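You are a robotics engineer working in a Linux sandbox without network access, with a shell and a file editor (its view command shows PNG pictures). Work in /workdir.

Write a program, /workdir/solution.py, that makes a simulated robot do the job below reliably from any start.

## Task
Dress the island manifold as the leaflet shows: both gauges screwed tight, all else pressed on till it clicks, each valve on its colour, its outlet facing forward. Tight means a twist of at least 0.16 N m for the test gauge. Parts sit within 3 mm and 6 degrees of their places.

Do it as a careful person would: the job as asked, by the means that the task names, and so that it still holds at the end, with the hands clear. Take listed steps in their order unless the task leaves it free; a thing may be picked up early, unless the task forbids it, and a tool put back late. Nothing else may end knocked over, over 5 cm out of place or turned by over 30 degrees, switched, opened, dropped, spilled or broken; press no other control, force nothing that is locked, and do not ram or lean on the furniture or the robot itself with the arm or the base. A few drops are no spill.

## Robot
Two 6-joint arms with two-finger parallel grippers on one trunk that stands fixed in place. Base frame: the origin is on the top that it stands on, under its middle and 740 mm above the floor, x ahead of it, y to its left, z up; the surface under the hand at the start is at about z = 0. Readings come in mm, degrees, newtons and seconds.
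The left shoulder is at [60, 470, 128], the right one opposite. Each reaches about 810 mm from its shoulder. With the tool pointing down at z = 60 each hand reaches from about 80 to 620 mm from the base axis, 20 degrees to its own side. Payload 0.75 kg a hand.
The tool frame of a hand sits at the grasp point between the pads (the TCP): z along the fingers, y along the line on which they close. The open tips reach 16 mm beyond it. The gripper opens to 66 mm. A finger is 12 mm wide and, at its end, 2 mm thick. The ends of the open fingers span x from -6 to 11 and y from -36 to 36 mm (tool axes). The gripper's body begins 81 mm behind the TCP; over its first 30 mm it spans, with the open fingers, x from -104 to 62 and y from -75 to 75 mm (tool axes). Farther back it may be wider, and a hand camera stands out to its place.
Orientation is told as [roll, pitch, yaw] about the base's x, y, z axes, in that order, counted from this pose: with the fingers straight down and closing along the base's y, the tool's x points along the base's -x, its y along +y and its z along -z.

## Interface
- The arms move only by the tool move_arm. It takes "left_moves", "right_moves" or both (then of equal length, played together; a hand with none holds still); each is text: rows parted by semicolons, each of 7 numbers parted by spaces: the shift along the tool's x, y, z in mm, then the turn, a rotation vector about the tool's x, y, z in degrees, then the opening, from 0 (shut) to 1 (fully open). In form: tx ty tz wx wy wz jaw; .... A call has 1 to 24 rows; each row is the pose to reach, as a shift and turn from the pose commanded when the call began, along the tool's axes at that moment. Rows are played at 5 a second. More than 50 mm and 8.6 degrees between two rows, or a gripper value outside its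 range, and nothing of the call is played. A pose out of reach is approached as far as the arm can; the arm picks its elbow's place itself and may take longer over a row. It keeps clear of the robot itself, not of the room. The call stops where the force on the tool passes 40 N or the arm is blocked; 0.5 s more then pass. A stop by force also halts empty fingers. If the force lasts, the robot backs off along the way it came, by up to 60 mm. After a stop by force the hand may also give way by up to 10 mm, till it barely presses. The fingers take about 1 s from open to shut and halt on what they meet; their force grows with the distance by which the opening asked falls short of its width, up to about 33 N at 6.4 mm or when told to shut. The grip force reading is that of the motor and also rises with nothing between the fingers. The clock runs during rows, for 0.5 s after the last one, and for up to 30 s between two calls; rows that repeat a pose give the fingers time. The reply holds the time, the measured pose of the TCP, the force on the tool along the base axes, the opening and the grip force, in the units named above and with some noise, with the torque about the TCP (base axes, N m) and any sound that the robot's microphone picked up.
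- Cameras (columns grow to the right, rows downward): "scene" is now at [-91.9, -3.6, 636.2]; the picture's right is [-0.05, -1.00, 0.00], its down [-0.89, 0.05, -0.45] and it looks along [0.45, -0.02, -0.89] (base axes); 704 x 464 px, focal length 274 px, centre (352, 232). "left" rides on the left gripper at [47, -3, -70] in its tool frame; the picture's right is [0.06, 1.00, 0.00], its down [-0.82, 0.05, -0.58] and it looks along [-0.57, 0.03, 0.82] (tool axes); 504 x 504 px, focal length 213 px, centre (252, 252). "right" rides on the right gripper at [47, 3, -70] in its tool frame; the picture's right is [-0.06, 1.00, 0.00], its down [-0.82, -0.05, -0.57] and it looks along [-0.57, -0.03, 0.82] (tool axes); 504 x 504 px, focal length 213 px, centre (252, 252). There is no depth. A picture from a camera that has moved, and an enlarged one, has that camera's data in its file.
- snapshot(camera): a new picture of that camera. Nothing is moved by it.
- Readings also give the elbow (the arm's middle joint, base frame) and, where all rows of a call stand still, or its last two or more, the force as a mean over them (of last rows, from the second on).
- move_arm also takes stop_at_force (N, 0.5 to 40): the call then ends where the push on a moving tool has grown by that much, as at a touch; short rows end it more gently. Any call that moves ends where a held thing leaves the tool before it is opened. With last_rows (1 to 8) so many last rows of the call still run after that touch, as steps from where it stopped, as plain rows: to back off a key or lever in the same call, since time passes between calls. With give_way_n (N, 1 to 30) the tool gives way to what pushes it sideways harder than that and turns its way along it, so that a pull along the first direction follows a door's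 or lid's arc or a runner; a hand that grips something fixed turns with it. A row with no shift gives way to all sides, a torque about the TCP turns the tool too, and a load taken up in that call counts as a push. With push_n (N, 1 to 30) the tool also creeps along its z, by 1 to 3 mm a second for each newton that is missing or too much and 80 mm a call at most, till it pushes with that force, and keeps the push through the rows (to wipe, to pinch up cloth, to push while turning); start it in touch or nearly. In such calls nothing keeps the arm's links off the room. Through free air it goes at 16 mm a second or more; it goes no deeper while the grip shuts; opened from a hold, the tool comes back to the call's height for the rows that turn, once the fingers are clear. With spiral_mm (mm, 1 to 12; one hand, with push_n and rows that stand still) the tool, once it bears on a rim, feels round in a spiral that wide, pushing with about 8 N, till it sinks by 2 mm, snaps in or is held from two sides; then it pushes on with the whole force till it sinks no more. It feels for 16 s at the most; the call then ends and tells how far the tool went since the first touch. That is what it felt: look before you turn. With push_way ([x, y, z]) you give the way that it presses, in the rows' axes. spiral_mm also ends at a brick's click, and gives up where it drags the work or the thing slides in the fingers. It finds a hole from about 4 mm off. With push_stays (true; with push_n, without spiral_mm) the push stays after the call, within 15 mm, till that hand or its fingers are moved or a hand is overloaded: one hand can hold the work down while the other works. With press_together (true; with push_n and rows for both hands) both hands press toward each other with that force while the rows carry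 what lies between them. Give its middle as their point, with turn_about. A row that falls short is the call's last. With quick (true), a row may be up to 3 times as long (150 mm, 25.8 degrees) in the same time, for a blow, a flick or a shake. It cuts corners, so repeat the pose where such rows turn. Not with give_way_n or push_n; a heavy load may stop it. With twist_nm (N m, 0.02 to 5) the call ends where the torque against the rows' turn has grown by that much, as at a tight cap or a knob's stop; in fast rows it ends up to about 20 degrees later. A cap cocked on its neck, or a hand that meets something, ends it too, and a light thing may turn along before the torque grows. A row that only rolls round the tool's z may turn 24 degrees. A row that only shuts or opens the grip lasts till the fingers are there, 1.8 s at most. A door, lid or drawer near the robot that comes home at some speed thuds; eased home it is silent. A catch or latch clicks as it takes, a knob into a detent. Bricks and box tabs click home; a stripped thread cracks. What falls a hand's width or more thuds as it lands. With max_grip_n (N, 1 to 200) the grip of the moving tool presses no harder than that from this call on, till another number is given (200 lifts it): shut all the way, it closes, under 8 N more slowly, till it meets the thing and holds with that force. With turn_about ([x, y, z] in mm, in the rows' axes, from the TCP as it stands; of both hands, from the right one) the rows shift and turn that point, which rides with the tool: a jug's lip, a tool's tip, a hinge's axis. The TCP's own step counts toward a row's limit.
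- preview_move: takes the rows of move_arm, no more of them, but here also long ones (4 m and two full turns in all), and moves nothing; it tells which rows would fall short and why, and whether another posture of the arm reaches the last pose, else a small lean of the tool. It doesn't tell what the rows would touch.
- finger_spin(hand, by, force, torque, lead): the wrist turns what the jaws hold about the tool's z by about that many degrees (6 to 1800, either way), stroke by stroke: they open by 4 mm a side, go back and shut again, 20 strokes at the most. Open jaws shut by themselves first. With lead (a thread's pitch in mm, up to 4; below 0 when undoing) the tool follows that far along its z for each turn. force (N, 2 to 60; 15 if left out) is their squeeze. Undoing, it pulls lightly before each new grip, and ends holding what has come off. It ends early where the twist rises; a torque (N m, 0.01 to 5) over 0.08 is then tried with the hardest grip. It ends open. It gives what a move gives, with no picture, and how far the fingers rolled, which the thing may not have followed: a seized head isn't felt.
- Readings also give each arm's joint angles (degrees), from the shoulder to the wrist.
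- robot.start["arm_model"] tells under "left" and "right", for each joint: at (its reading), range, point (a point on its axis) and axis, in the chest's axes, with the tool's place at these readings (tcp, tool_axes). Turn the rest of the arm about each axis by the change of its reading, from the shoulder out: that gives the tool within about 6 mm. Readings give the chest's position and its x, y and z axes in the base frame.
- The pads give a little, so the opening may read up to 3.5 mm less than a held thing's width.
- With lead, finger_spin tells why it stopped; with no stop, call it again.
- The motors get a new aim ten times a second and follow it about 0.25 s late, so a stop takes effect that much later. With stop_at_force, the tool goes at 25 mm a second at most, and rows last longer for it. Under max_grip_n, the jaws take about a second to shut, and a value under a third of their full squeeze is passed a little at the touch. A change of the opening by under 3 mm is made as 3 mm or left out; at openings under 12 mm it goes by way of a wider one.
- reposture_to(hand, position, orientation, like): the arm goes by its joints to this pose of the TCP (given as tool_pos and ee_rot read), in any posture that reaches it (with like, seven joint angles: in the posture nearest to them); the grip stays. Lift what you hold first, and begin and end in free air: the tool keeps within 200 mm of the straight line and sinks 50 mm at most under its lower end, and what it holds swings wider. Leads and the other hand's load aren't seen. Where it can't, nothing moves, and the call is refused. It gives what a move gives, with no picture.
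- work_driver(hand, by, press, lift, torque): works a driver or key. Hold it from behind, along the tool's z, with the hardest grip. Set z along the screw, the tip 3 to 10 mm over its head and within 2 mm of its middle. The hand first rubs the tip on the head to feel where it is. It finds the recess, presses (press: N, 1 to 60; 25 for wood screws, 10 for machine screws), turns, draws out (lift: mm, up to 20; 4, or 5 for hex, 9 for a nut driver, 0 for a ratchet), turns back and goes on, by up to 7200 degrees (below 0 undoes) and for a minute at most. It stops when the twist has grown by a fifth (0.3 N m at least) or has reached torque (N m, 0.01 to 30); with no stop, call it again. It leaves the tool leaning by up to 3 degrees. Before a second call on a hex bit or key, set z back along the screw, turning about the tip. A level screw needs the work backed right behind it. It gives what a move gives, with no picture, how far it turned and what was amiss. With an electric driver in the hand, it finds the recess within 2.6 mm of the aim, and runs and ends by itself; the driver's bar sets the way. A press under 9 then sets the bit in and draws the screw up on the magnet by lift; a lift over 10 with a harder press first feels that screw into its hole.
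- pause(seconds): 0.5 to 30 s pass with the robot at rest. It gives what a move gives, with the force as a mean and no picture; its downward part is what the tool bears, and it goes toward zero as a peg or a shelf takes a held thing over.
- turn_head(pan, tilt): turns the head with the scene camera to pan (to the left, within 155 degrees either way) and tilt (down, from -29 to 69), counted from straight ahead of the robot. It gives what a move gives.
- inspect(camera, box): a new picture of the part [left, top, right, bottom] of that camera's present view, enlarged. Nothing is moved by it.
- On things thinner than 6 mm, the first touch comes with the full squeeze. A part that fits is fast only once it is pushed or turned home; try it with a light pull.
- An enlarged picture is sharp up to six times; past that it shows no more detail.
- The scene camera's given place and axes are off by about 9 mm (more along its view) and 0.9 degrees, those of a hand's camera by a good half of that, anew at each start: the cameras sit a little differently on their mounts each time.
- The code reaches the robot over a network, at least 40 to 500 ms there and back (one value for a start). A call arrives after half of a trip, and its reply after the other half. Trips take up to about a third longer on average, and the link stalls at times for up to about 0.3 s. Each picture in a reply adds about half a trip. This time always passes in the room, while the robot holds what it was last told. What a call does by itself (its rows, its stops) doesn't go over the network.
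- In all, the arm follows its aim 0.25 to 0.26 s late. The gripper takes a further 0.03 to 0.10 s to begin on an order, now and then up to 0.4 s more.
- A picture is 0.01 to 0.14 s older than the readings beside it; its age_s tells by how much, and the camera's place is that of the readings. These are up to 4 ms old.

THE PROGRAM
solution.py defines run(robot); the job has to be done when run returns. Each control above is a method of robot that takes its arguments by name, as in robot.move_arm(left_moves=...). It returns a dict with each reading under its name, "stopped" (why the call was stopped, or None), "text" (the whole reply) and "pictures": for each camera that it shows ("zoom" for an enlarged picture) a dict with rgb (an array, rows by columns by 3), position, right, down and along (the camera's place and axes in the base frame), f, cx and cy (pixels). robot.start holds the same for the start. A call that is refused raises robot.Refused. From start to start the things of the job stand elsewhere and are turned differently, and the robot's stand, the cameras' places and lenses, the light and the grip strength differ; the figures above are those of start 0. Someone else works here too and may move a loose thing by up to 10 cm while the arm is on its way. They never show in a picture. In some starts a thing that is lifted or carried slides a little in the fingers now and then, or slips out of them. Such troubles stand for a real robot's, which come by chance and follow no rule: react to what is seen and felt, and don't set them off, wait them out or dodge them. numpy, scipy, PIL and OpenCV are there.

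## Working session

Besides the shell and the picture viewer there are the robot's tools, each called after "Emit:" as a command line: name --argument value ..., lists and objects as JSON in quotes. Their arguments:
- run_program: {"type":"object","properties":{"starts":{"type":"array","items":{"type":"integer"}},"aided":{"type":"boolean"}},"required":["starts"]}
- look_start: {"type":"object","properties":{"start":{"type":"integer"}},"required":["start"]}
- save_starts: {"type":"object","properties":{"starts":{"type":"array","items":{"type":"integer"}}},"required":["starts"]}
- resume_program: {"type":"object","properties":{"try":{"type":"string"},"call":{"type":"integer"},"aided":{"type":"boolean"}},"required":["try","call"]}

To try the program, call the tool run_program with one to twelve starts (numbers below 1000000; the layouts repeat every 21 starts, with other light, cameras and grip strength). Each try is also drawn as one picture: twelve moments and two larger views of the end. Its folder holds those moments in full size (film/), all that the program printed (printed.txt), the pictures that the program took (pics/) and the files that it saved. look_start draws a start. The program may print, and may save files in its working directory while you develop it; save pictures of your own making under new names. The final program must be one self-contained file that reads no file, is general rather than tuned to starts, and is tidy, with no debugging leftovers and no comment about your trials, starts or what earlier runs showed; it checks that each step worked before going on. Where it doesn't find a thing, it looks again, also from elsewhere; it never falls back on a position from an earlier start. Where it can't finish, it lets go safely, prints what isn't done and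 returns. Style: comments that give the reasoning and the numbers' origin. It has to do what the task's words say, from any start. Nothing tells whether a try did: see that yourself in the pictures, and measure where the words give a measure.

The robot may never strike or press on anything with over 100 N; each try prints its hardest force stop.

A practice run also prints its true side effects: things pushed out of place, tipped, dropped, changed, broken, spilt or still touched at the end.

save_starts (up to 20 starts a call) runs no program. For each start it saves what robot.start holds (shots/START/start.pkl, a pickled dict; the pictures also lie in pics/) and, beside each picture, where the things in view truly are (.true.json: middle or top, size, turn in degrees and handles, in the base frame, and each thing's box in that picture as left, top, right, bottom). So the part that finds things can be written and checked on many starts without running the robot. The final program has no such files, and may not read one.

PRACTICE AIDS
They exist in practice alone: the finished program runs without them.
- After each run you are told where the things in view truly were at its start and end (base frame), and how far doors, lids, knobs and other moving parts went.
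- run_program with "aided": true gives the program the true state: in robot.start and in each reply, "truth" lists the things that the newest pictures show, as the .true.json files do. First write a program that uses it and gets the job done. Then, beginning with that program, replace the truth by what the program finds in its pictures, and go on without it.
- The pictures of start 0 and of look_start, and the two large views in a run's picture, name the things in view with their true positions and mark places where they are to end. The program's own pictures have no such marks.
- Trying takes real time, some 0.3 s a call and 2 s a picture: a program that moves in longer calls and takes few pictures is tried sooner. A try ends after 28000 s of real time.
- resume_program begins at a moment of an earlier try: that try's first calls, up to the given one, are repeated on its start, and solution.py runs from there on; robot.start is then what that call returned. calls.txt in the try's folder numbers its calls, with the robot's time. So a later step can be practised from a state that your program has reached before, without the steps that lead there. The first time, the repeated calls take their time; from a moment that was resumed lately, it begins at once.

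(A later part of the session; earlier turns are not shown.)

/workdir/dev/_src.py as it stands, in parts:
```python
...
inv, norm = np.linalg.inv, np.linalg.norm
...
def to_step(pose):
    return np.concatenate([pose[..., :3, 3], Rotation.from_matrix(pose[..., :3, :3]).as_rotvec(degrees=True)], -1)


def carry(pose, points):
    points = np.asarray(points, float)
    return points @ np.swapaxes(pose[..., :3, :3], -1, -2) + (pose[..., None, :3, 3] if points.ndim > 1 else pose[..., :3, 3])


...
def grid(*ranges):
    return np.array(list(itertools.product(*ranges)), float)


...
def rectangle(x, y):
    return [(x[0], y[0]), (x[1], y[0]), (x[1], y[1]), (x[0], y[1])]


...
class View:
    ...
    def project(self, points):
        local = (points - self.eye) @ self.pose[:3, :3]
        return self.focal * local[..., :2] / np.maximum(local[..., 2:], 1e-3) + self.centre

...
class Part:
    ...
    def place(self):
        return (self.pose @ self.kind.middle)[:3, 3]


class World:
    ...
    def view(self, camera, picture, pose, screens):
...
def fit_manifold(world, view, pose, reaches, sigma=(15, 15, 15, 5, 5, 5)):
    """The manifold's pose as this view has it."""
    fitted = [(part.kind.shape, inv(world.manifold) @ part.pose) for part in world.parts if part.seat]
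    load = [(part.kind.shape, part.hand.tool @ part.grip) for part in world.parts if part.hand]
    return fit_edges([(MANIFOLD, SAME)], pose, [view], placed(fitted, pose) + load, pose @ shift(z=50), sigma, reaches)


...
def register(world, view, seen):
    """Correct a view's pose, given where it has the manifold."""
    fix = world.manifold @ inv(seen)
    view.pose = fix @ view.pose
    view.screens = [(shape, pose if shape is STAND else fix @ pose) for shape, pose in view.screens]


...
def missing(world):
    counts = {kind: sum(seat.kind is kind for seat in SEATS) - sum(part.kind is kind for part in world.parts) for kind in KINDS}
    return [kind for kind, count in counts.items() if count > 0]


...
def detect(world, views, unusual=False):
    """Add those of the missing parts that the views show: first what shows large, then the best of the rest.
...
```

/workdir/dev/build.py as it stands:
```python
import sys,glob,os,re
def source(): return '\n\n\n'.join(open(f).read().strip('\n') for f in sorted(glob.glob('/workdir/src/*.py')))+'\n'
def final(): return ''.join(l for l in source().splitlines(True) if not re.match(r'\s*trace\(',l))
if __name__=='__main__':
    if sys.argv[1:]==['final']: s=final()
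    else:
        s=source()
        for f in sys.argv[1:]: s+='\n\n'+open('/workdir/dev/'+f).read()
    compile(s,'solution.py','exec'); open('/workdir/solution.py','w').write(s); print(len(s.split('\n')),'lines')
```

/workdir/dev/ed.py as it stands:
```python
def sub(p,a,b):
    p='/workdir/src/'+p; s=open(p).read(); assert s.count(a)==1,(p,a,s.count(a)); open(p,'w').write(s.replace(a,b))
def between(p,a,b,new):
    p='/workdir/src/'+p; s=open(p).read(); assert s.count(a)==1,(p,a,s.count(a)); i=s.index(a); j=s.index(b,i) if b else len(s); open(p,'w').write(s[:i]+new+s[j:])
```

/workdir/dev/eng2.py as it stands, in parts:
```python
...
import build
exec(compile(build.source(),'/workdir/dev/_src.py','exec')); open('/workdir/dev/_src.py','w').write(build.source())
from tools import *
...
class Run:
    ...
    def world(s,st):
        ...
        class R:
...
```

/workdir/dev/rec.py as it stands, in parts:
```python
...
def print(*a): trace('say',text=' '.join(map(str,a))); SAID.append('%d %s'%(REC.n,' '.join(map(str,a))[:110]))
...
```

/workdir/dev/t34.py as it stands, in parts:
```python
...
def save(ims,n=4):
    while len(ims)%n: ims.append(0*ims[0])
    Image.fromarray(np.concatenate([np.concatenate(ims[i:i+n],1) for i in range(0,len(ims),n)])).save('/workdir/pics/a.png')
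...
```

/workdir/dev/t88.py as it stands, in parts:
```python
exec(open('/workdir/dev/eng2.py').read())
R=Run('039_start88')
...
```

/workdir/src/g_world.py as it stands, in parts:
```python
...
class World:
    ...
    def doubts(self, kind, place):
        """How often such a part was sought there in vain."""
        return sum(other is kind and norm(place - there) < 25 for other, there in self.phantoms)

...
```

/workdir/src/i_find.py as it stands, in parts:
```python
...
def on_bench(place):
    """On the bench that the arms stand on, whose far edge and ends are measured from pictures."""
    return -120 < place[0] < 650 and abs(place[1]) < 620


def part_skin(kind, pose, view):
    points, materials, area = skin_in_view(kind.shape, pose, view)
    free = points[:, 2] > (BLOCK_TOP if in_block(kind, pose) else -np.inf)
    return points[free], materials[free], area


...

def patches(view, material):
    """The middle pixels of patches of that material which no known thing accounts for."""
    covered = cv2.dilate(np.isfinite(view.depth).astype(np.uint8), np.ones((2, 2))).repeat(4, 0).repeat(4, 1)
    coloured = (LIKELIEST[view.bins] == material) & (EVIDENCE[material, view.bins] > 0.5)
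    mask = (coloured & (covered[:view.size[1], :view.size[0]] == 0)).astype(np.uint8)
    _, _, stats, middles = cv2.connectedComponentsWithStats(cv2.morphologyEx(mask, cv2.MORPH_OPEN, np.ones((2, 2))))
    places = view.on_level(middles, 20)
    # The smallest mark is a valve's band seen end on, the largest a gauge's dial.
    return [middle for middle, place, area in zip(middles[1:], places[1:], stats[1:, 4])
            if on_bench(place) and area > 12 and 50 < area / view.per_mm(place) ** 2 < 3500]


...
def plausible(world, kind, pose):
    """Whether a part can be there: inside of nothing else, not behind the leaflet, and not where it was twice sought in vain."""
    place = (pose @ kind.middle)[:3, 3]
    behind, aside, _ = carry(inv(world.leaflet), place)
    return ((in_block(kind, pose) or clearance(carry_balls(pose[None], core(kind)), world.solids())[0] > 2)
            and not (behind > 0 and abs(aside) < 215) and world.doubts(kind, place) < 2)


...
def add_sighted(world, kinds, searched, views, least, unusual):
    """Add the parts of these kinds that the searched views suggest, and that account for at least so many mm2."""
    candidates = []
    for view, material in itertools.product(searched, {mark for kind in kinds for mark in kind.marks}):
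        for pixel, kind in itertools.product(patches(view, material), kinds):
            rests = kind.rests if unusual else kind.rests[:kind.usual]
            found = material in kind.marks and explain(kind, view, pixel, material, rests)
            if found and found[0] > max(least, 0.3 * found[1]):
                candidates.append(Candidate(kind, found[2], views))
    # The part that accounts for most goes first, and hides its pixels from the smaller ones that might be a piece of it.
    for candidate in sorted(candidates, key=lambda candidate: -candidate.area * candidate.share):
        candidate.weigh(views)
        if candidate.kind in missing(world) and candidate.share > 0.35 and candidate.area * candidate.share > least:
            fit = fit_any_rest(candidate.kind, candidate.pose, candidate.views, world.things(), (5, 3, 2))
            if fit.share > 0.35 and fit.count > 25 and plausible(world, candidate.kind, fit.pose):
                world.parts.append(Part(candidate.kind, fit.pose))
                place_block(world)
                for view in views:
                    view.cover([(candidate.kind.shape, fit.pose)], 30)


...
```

```bash
cd /workdir/dev; export OMP_NUM_THREADS=1 OPENBLAS_NUM_THREADS=1; cat > t91.py <<'EOF'
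exec(open('/workdir/dev/eng2.py').read().replace("; open('/workdir/dev/_src.py','w').write(build.source())",""))
ds=sorted(glob.glob('/workdir/runs/03[0245]_start*'))[int(sys.argv[1])::2]
for d in ds:
    try: R=Run(d)
    except Exception as e: print(d,'no',e); continue
    mv=[t for t in R.T if t['tag']=='move'][0]; ref=R.world(mv['state'])
    vs=[t for t in R.views if t['n']<=mv['n']]
    zs=[t for t in vs if t['camera']=='scene']; tiles=zs[4:10]
    hands=[t for t in vs if t['camera']!='scene' and t['n']<tiles[0]['n']][2:]
    later=[t for t in vs if t['n']>tiles[-1]['n']]
    w=R.world(tiles[0]['state']); w.parts=[]; w.block=None
    def V(t):
        v=R.view(t['n'],ref)
        if t['camera']!='scene' and t['n']<tiles[0]['n']:
            f=fit_manifold(w,v,w.manifold,(4,2,1.5)); register(w,v,f.pose)
        return v
    views=[V(t) for t in tiles+hands]; t0=time.process_time()
    detect(w,views,False); m0=[k.name for k in missing(w)]
    for t in later:
        if missing(w): detect(w,[V(t)],False)
    bad=[(p.kind.name,p.place.round().tolist()) for p in w.parts if not any(q.kind is p.kind and norm(q.place-p.place)<12 for q in ref.parts)]
    print(d.split('/')[-1],'later',len(later),'miss0',m0,'miss',[k.name for k in missing(w)],'ref miss',[k.name for k in missing(ref)],'BAD' if bad else '',bad or '','%.0fs'%(time.process_time()-t0),flush=True)
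EOF
(timeout 570 python3 t91.py 0 > /tmp/a.txt 2>&1 &  timeout 570 python3 t91.py 1 > /tmp/b.txt 2>&1; wait); cat /tmp/a.txt /tmp/b.txt | cut -c1-200
```

```text
030_start37 later 0 miss0 [] miss [] ref miss []   17s
030_start41 later 0 miss0 [] miss [] ref miss []   16s
030_start44 later 0 miss0 [] miss [] ref miss []   18s
030_start54 later 0 miss0 [] miss [] ref miss []   18s
030_start57 later 0 miss0 [] miss [] ref miss []   17s
030_start61 later 0 miss0 [] miss [] ref miss []   19s
032_start46 later 0 miss0 [] miss [] ref miss []   15s
032_start48 later 0 miss0 [] miss [] ref miss []   17s
032_start50 later 0 miss0 [] miss [] ref miss []   15s
032_start52 later 0 miss0 [] miss [] ref miss []   19s
032_start59 later 0 miss0 [] miss [] ref miss []   16s
032_start63 later 0 miss0 [] miss [] ref miss []   18s
034_start64 later 0 miss0 [] miss [] ref miss []   16s
034_start66 later 0 miss0 [] miss [] ref miss []   22s
034_start68 later 0 miss0 [] miss [] ref miss []   17s
034_start70 later 0 miss0 [] miss [] ref miss []   20s
034_start72 later 0 miss0 [] miss [] ref miss []   12s
034_start74 later 0 miss0 [] miss [] ref miss []   13s
035_start104 later 0 miss0 [] miss [] ref miss []   14s
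035_start77 later 0 miss0 [] miss [] ref miss []   15s
035_start79 later 0 miss0 [] miss [] ref miss []   16s
035_start81 later 0 miss0 [] miss [] ref miss []   14s
035_start84 later 0 miss0 [] miss [] ref miss []   18s
030_start40 later 0 miss0 [] miss [] ref miss []   17s
030_start42 later 0 miss0 [] miss [] ref miss []   17s
030_start45 later 0 miss0 [] miss [] ref miss []   22s
030_start56 later 0 miss0 [] miss [] ref miss []   17s
030_start58 later 0 miss0 [] miss [] ref miss []   15s
030_start62 later 0 miss0 [] miss [] ref miss []   16s
032_start47 later 0 miss0 [] miss [] ref miss []   15s
032_start49 later 7 miss0 [] miss [] ref miss [] BAD [('white valve', [182.0, 652.0, 12.0])] 23s
032_start51 later 0 miss0 [] miss [] ref miss []   17s
032_start55 later 0 miss0 [] miss [] ref miss []   16s
032_start60 later 0 miss0 [] miss [] ref miss []   17s
032_start83 later 0 miss0 [] miss [] ref miss []   17s
034_start65 later 0 miss0 [] miss [] ref miss []   21s
034_start67 later 0 miss0 [] miss [] ref miss []   16s
034_start69 later 0 miss0 [] miss [] ref miss []   16s
034_start71 later 0 miss0 [] miss [] ref miss []   15s
034_start73 later 0 miss0 [] miss [] ref miss []   15s
034_start75 later 0 miss0 [] miss [] ref miss []   14s
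035_start76 later 0 miss0 [] miss [] ref miss []   16s
035_start78 later 0 miss0 [] miss [] ref miss []   16s
035_start80 later 0 miss0 [] miss [] ref miss []   18s
035_start82 later 0 miss0 [] miss [] ref miss []   14s
035_start85 later 0 miss0 [] miss [] ref miss []   15s
```

```bash
cd /workdir/dev; export OMP_NUM_THREADS=1 OPENBLAS_NUM_THREADS=1; python3 ana.py 032_start49 | grep -n -i "white\|SAY" ; cat > t92.py <<'EOF'
exec(open('/workdir/dev/eng2.py').read())
R=Run('032_start49')
mv=[t for t in R.T if t['tag']=='move'][0]; ref=R.world(mv['state'])
print([(p.kind.name,p.place.round().tolist()) for p in ref.parts])
vs=[t for t in R.views if t['n']<=mv['n']]
zs=[t for t in vs if t['camera']=='scene']; tiles=zs[4:10]
ims=[]
for t in [tiles[0],tiles[3]]+[t for t in vs if t['n']>tiles[-1]['n']][-2:]:
    v=R.view(t['n'],ref); im=v.rgb.copy()
    u=v.project(np.array([182.,652,12])); cv2.circle(im,tuple(u.astype(int).tolist()),30,(0,255,255),1)
    ims.append(cv2.resize(im,None,fx=464/im.shape[0],fy=464/im.shape[0]))
Image.fromarray(np.r_[np.concatenate(ims[:2],1)[:,:1400],np.pad(np.concatenate(ims[2:],1),((0,0),(0,1400-928),(0,0)))[:,:np.concatenate(ims[:2],1)[:,:1400].shape[1]]]).save('/tmp/s.png')
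EOF
python3 t92.py
```

```text
31:645 1189 take white valve [560, 363, 12] ('left', 59) | calls 11 pics 3 sim 22 cpu 2
32:656 1211 hand_over white valve [560, 362, 12] ('right', 43) | calls 22 pics 5 sim 47 cpu 3
33:678 1258 fit_part white valve [560, 362, 12]  | calls 29 pics 10 sim 46 cpu 11
44:915 SAY The manifold is dressed. | calls 0 pics 0
[('red valve', [275.0, 236.0, 12.0]), ('blue valve', [32.0, 248.0, 12.0]), ('green valve', [224.0, 510.0, 12.0]), ('gauge', [80.0, -97.0, 25.0]), ('yellow valve', [144.0, 73.0, 12.0]), ('blue handwheel', [311.0, -441.0, 10.0]), ('blue pipe', [405.0, 253.0, 61.0]), ('arrester', [402.0, 152.0, 12.0]), ('red pipe', [385.0, 305.0, 61.0]), ('gauge', [397.0, -90.0, 25.0]), ('blue handwheel', [431.0, -187.0, 10.0]), ('red handwheel', [490.0, -206.0, 10.0]), ('blue handwheel', [391.0, -362.0, 10.0]), ('red handwheel', [411.0, -472.0, 10.0]), ('arrester', [336.0, -291.0, 12.0]), ('cap', [248.0, -342.0, 15.0]), ('white valve', [560.0, 363.0, 12.0])]
```

View /tmp/s.png

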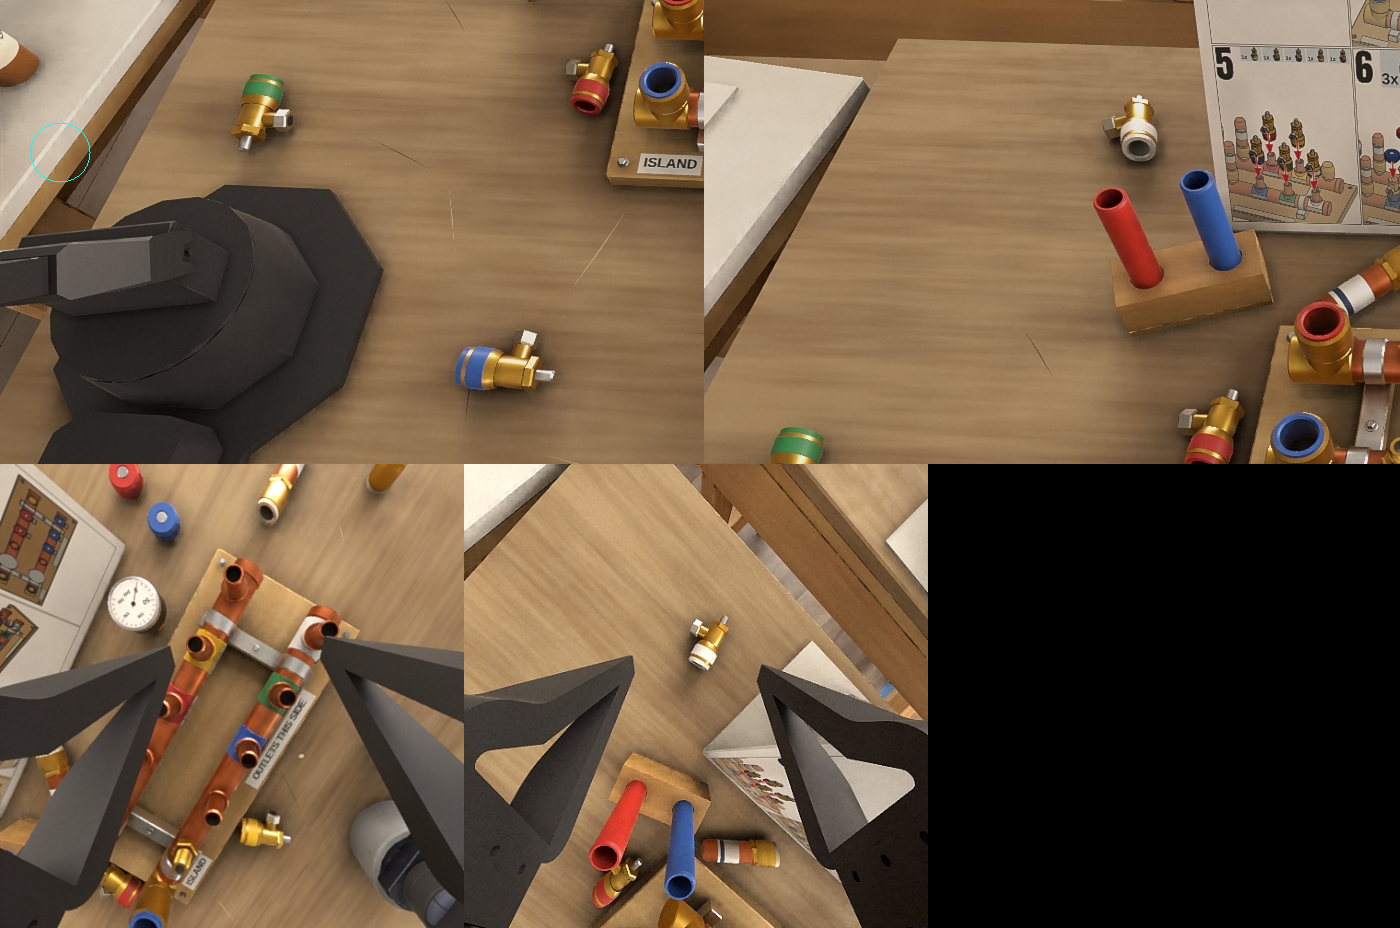

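```bash
cd /workdir/dev; export OMP_NUM_THREADS=1 OPENBLAS_NUM_THREADS=1; cat > t93.py <<'EOF'
exec(open('/workdir/dev/eng2.py').read())
# measure the bench's edges in the head's tiles
for d in ['032_start49','035_start77','034_start66']:
    R=Run(d)
    mv=[t for t in R.T if t['tag']=='move'][0]; ref=R.world(mv['state'])
    zs=[t for t in R.views if t['n']<=mv['n'] and t['camera']=='scene']
    v=R.view(zs[3]['n'],ref)
    xs,ys=np.meshgrid(np.arange(800,-300,-2.),np.arange(800,-800,-2.),indexing='ij')
    u=v.project(np.stack([xs,ys,0*xs],-1).reshape(-1,3)).reshape(*xs.shape,2).astype(np.float32)
    im=cv2.remap(v.rgb,u[...,0],u[...,1],cv2.INTER_LINEAR)
    cv2.rectangle(im,((800-620)//2,(800-650)//2),((800+620)//2,(800+120)//2),(0,255,255),1)
    Image.fromarray(im).save(f'/tmp/b_{d}.png')
S=np.concatenate([np.array(Image.open(f'/tmp/b_{d}.png')) for d in ['032_start49','035_start77']],1)
Image.fromarray(S).save('/tmp/s.png')
EOF
python3 t93.py
```

```text
(no output)
```

View /tmp/s.png

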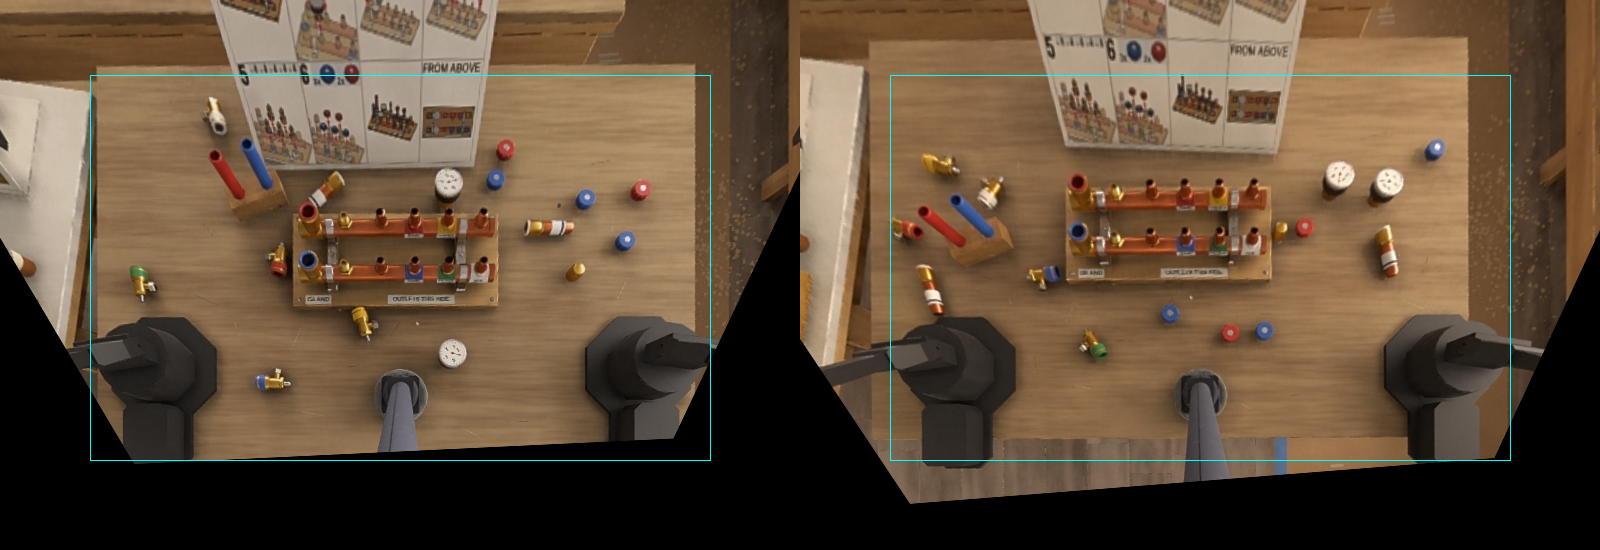

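```bash
cd /workdir/dev; export OMP_NUM_THREADS=1 OPENBLAS_NUM_THREADS=1; cat > t94.py <<'EOF'
exec(open('/workdir/dev/eng2.py').read())
ims=[];seen={}
for d in sorted(glob.glob('/workdir/runs/03[0245]_start*')):
    k=int(d.split('start')[-1])%21
    if k in seen: continue
    R=Run(d)
    mv=[t for t in R.T if t['tag']=='move'][0]; ref=R.world(mv['state'])
    zs=[t for t in R.views if t['n']<=mv['n'] and t['camera']=='scene']
    v=R.view(zs[3]['n'],ref); seen[k]=to_step(ref.manifold).round(1)[[0,1,5]].tolist()
    xs,ys=np.meshgrid(np.arange(450,-600,-1.5),np.arange(800,-800,-1.5),indexing='ij')
    u=v.project(carry(ref.manifold,np.stack([xs,ys,0*xs],-1).reshape(-1,3))).reshape(*xs.shape,2).astype(np.float32)
    ims.append(cv2.remap(v.rgb,u[...,0],u[...,1],cv2.INTER_LINEAR).astype(float))
print(sorted(seen.items()))
A=np.array(ims); m=(A.sum(-1,keepdims=True)>0); im=(A.sum(0)/np.maximum(m.sum(0),1)).astype(np.uint8)
P=lambda x,y:(int((800-y)/1.5),int((450-x)/1.5))
cv2.rectangle(im,P(350,600),P(-450,-600),(0,255,255),1)
Image.fromarray(im).save('/tmp/s.png')
EOF
python3 t94.py; grep -n "on_bench\|620" ../src/*.py
```

```text
[(0, [318.3, 12.5, 0.3]), (1, [318.3, 10.6, -0.1]), (2, [322.0, 11.2, 0.3]), (3, [321.7, 9.1, -0.6]), (4, [320.0, 12.6, 0.8]), (5, [316.7, 7.5, -0.3]), (6, [326.4, 5.0, -0.9]), (7, [271.8, 9.8, 0.1]), (8, [322.2, 10.1, 0.1]), (9, [315.8, 9.2, -0.2]), (10, [270.7, -39.9, 0.0]), (11, [317.4, 62.2, 0.2]), (12, [321.7, 14.9, -0.0]), (13, [323.2, 7.3, -0.3]), (14, [323.7, 63.3, 0.4]), (15, [315.5, 10.9, 0.4]), (16, [316.6, -37.2, -0.0]), (17, [324.7, 10.3, 0.4]), (18, [319.2, 13.3, 0.6]), (19, [275.7, 58.6, 0.4]), (20, [322.5, 8.1, -0.2])]
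../src/i_find.py:23:def on_bench(place):
../src/i_find.py:25:    return -120 < place[0] < 650 and abs(place[1]) < 620
../src/i_find.py:52:            if on_bench(place) and area > 12 and 50 < area / view.per_mm(place) ** 2 < 3500]
../src/i_find.py:262:    points = grid(range(-20, 640, 7), range(-620, 621, 7), range(10, 110, 7))
```

View /tmp/s.png

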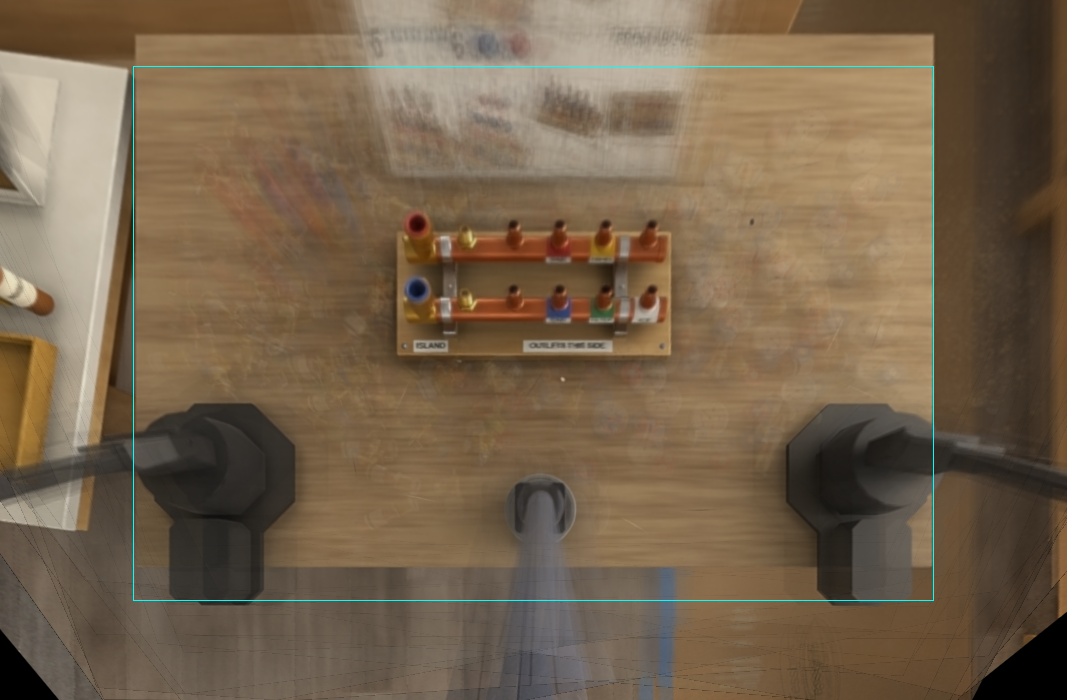

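```bash
cd /workdir/dev; python3 - <<'EOF'
from ed import *
between('i_find.py','def on_bench(','def part_skin(','''def on_bench(world, place):
    """The manifold is screwed to the middle of the bench, which the pictures show to be 800 by 1200 mm."""
    return np.all(np.abs(carry(inv(world.manifold), place)[:2]) < (400, 600))


''')
sub('i_find.py','def patches(view, material):','def patches(world, view, material):')
sub('i_find.py','if on_bench(place) and area','if on_bench(world, place) and area')
sub('i_find.py','patches(view, material), kinds)','patches(world, view, material), kinds)')
sub('i_find.py','''    """Whether a part can be there: inside of nothing else, not behind the leaflet, and not where it was twice sought in vain."""''',
'''    """Whether a part can be there: on the bench, inside of nothing else, not behind the leaflet, not twice sought in vain."""''')
sub('i_find.py','''            and not (behind > 0 and abs(aside) < 215) and world.doubts(kind, place) < 2)''','''            and on_bench(world, place) and not (behind > 0 and abs(aside) < 215) and world.doubts(kind, place) < 2)''')
sub('i_find.py','''    points = grid(range(-20, 640, 7), range(-620, 621, 7), range(10, 110, 7))''','''    points = carry(world.manifold, grid(range(-340, 330, 7), range(-595, 596, 7), range(10, 110, 7)))''')
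EOF
python3 lint.py 130; export OMP_NUM_THREADS=1 OPENBLAS_NUM_THREADS=1; (timeout 570 python3 t91.py 0 > /tmp/a.txt 2>&1 &  timeout 570 python3 t91.py 1 > /tmp/b.txt 2>&1; wait); cat /tmp/a.txt /tmp/b.txt | grep -v "miss0 \[\] miss \[\] ref miss \[\]   " | cut -c1-200; cat /tmp/a.txt /tmp/b.txt | wc -l
```

```text
undefined []
Counter({110: 129, 120: 116, 130: 9})
032_start49 later 7 miss0 ['white valve'] miss [] ref miss []   25s
44
```

```bash
cd /workdir; cp -r src src_v7; cd dev; python3 build.py rec.py
```

```text
2711 lines
```

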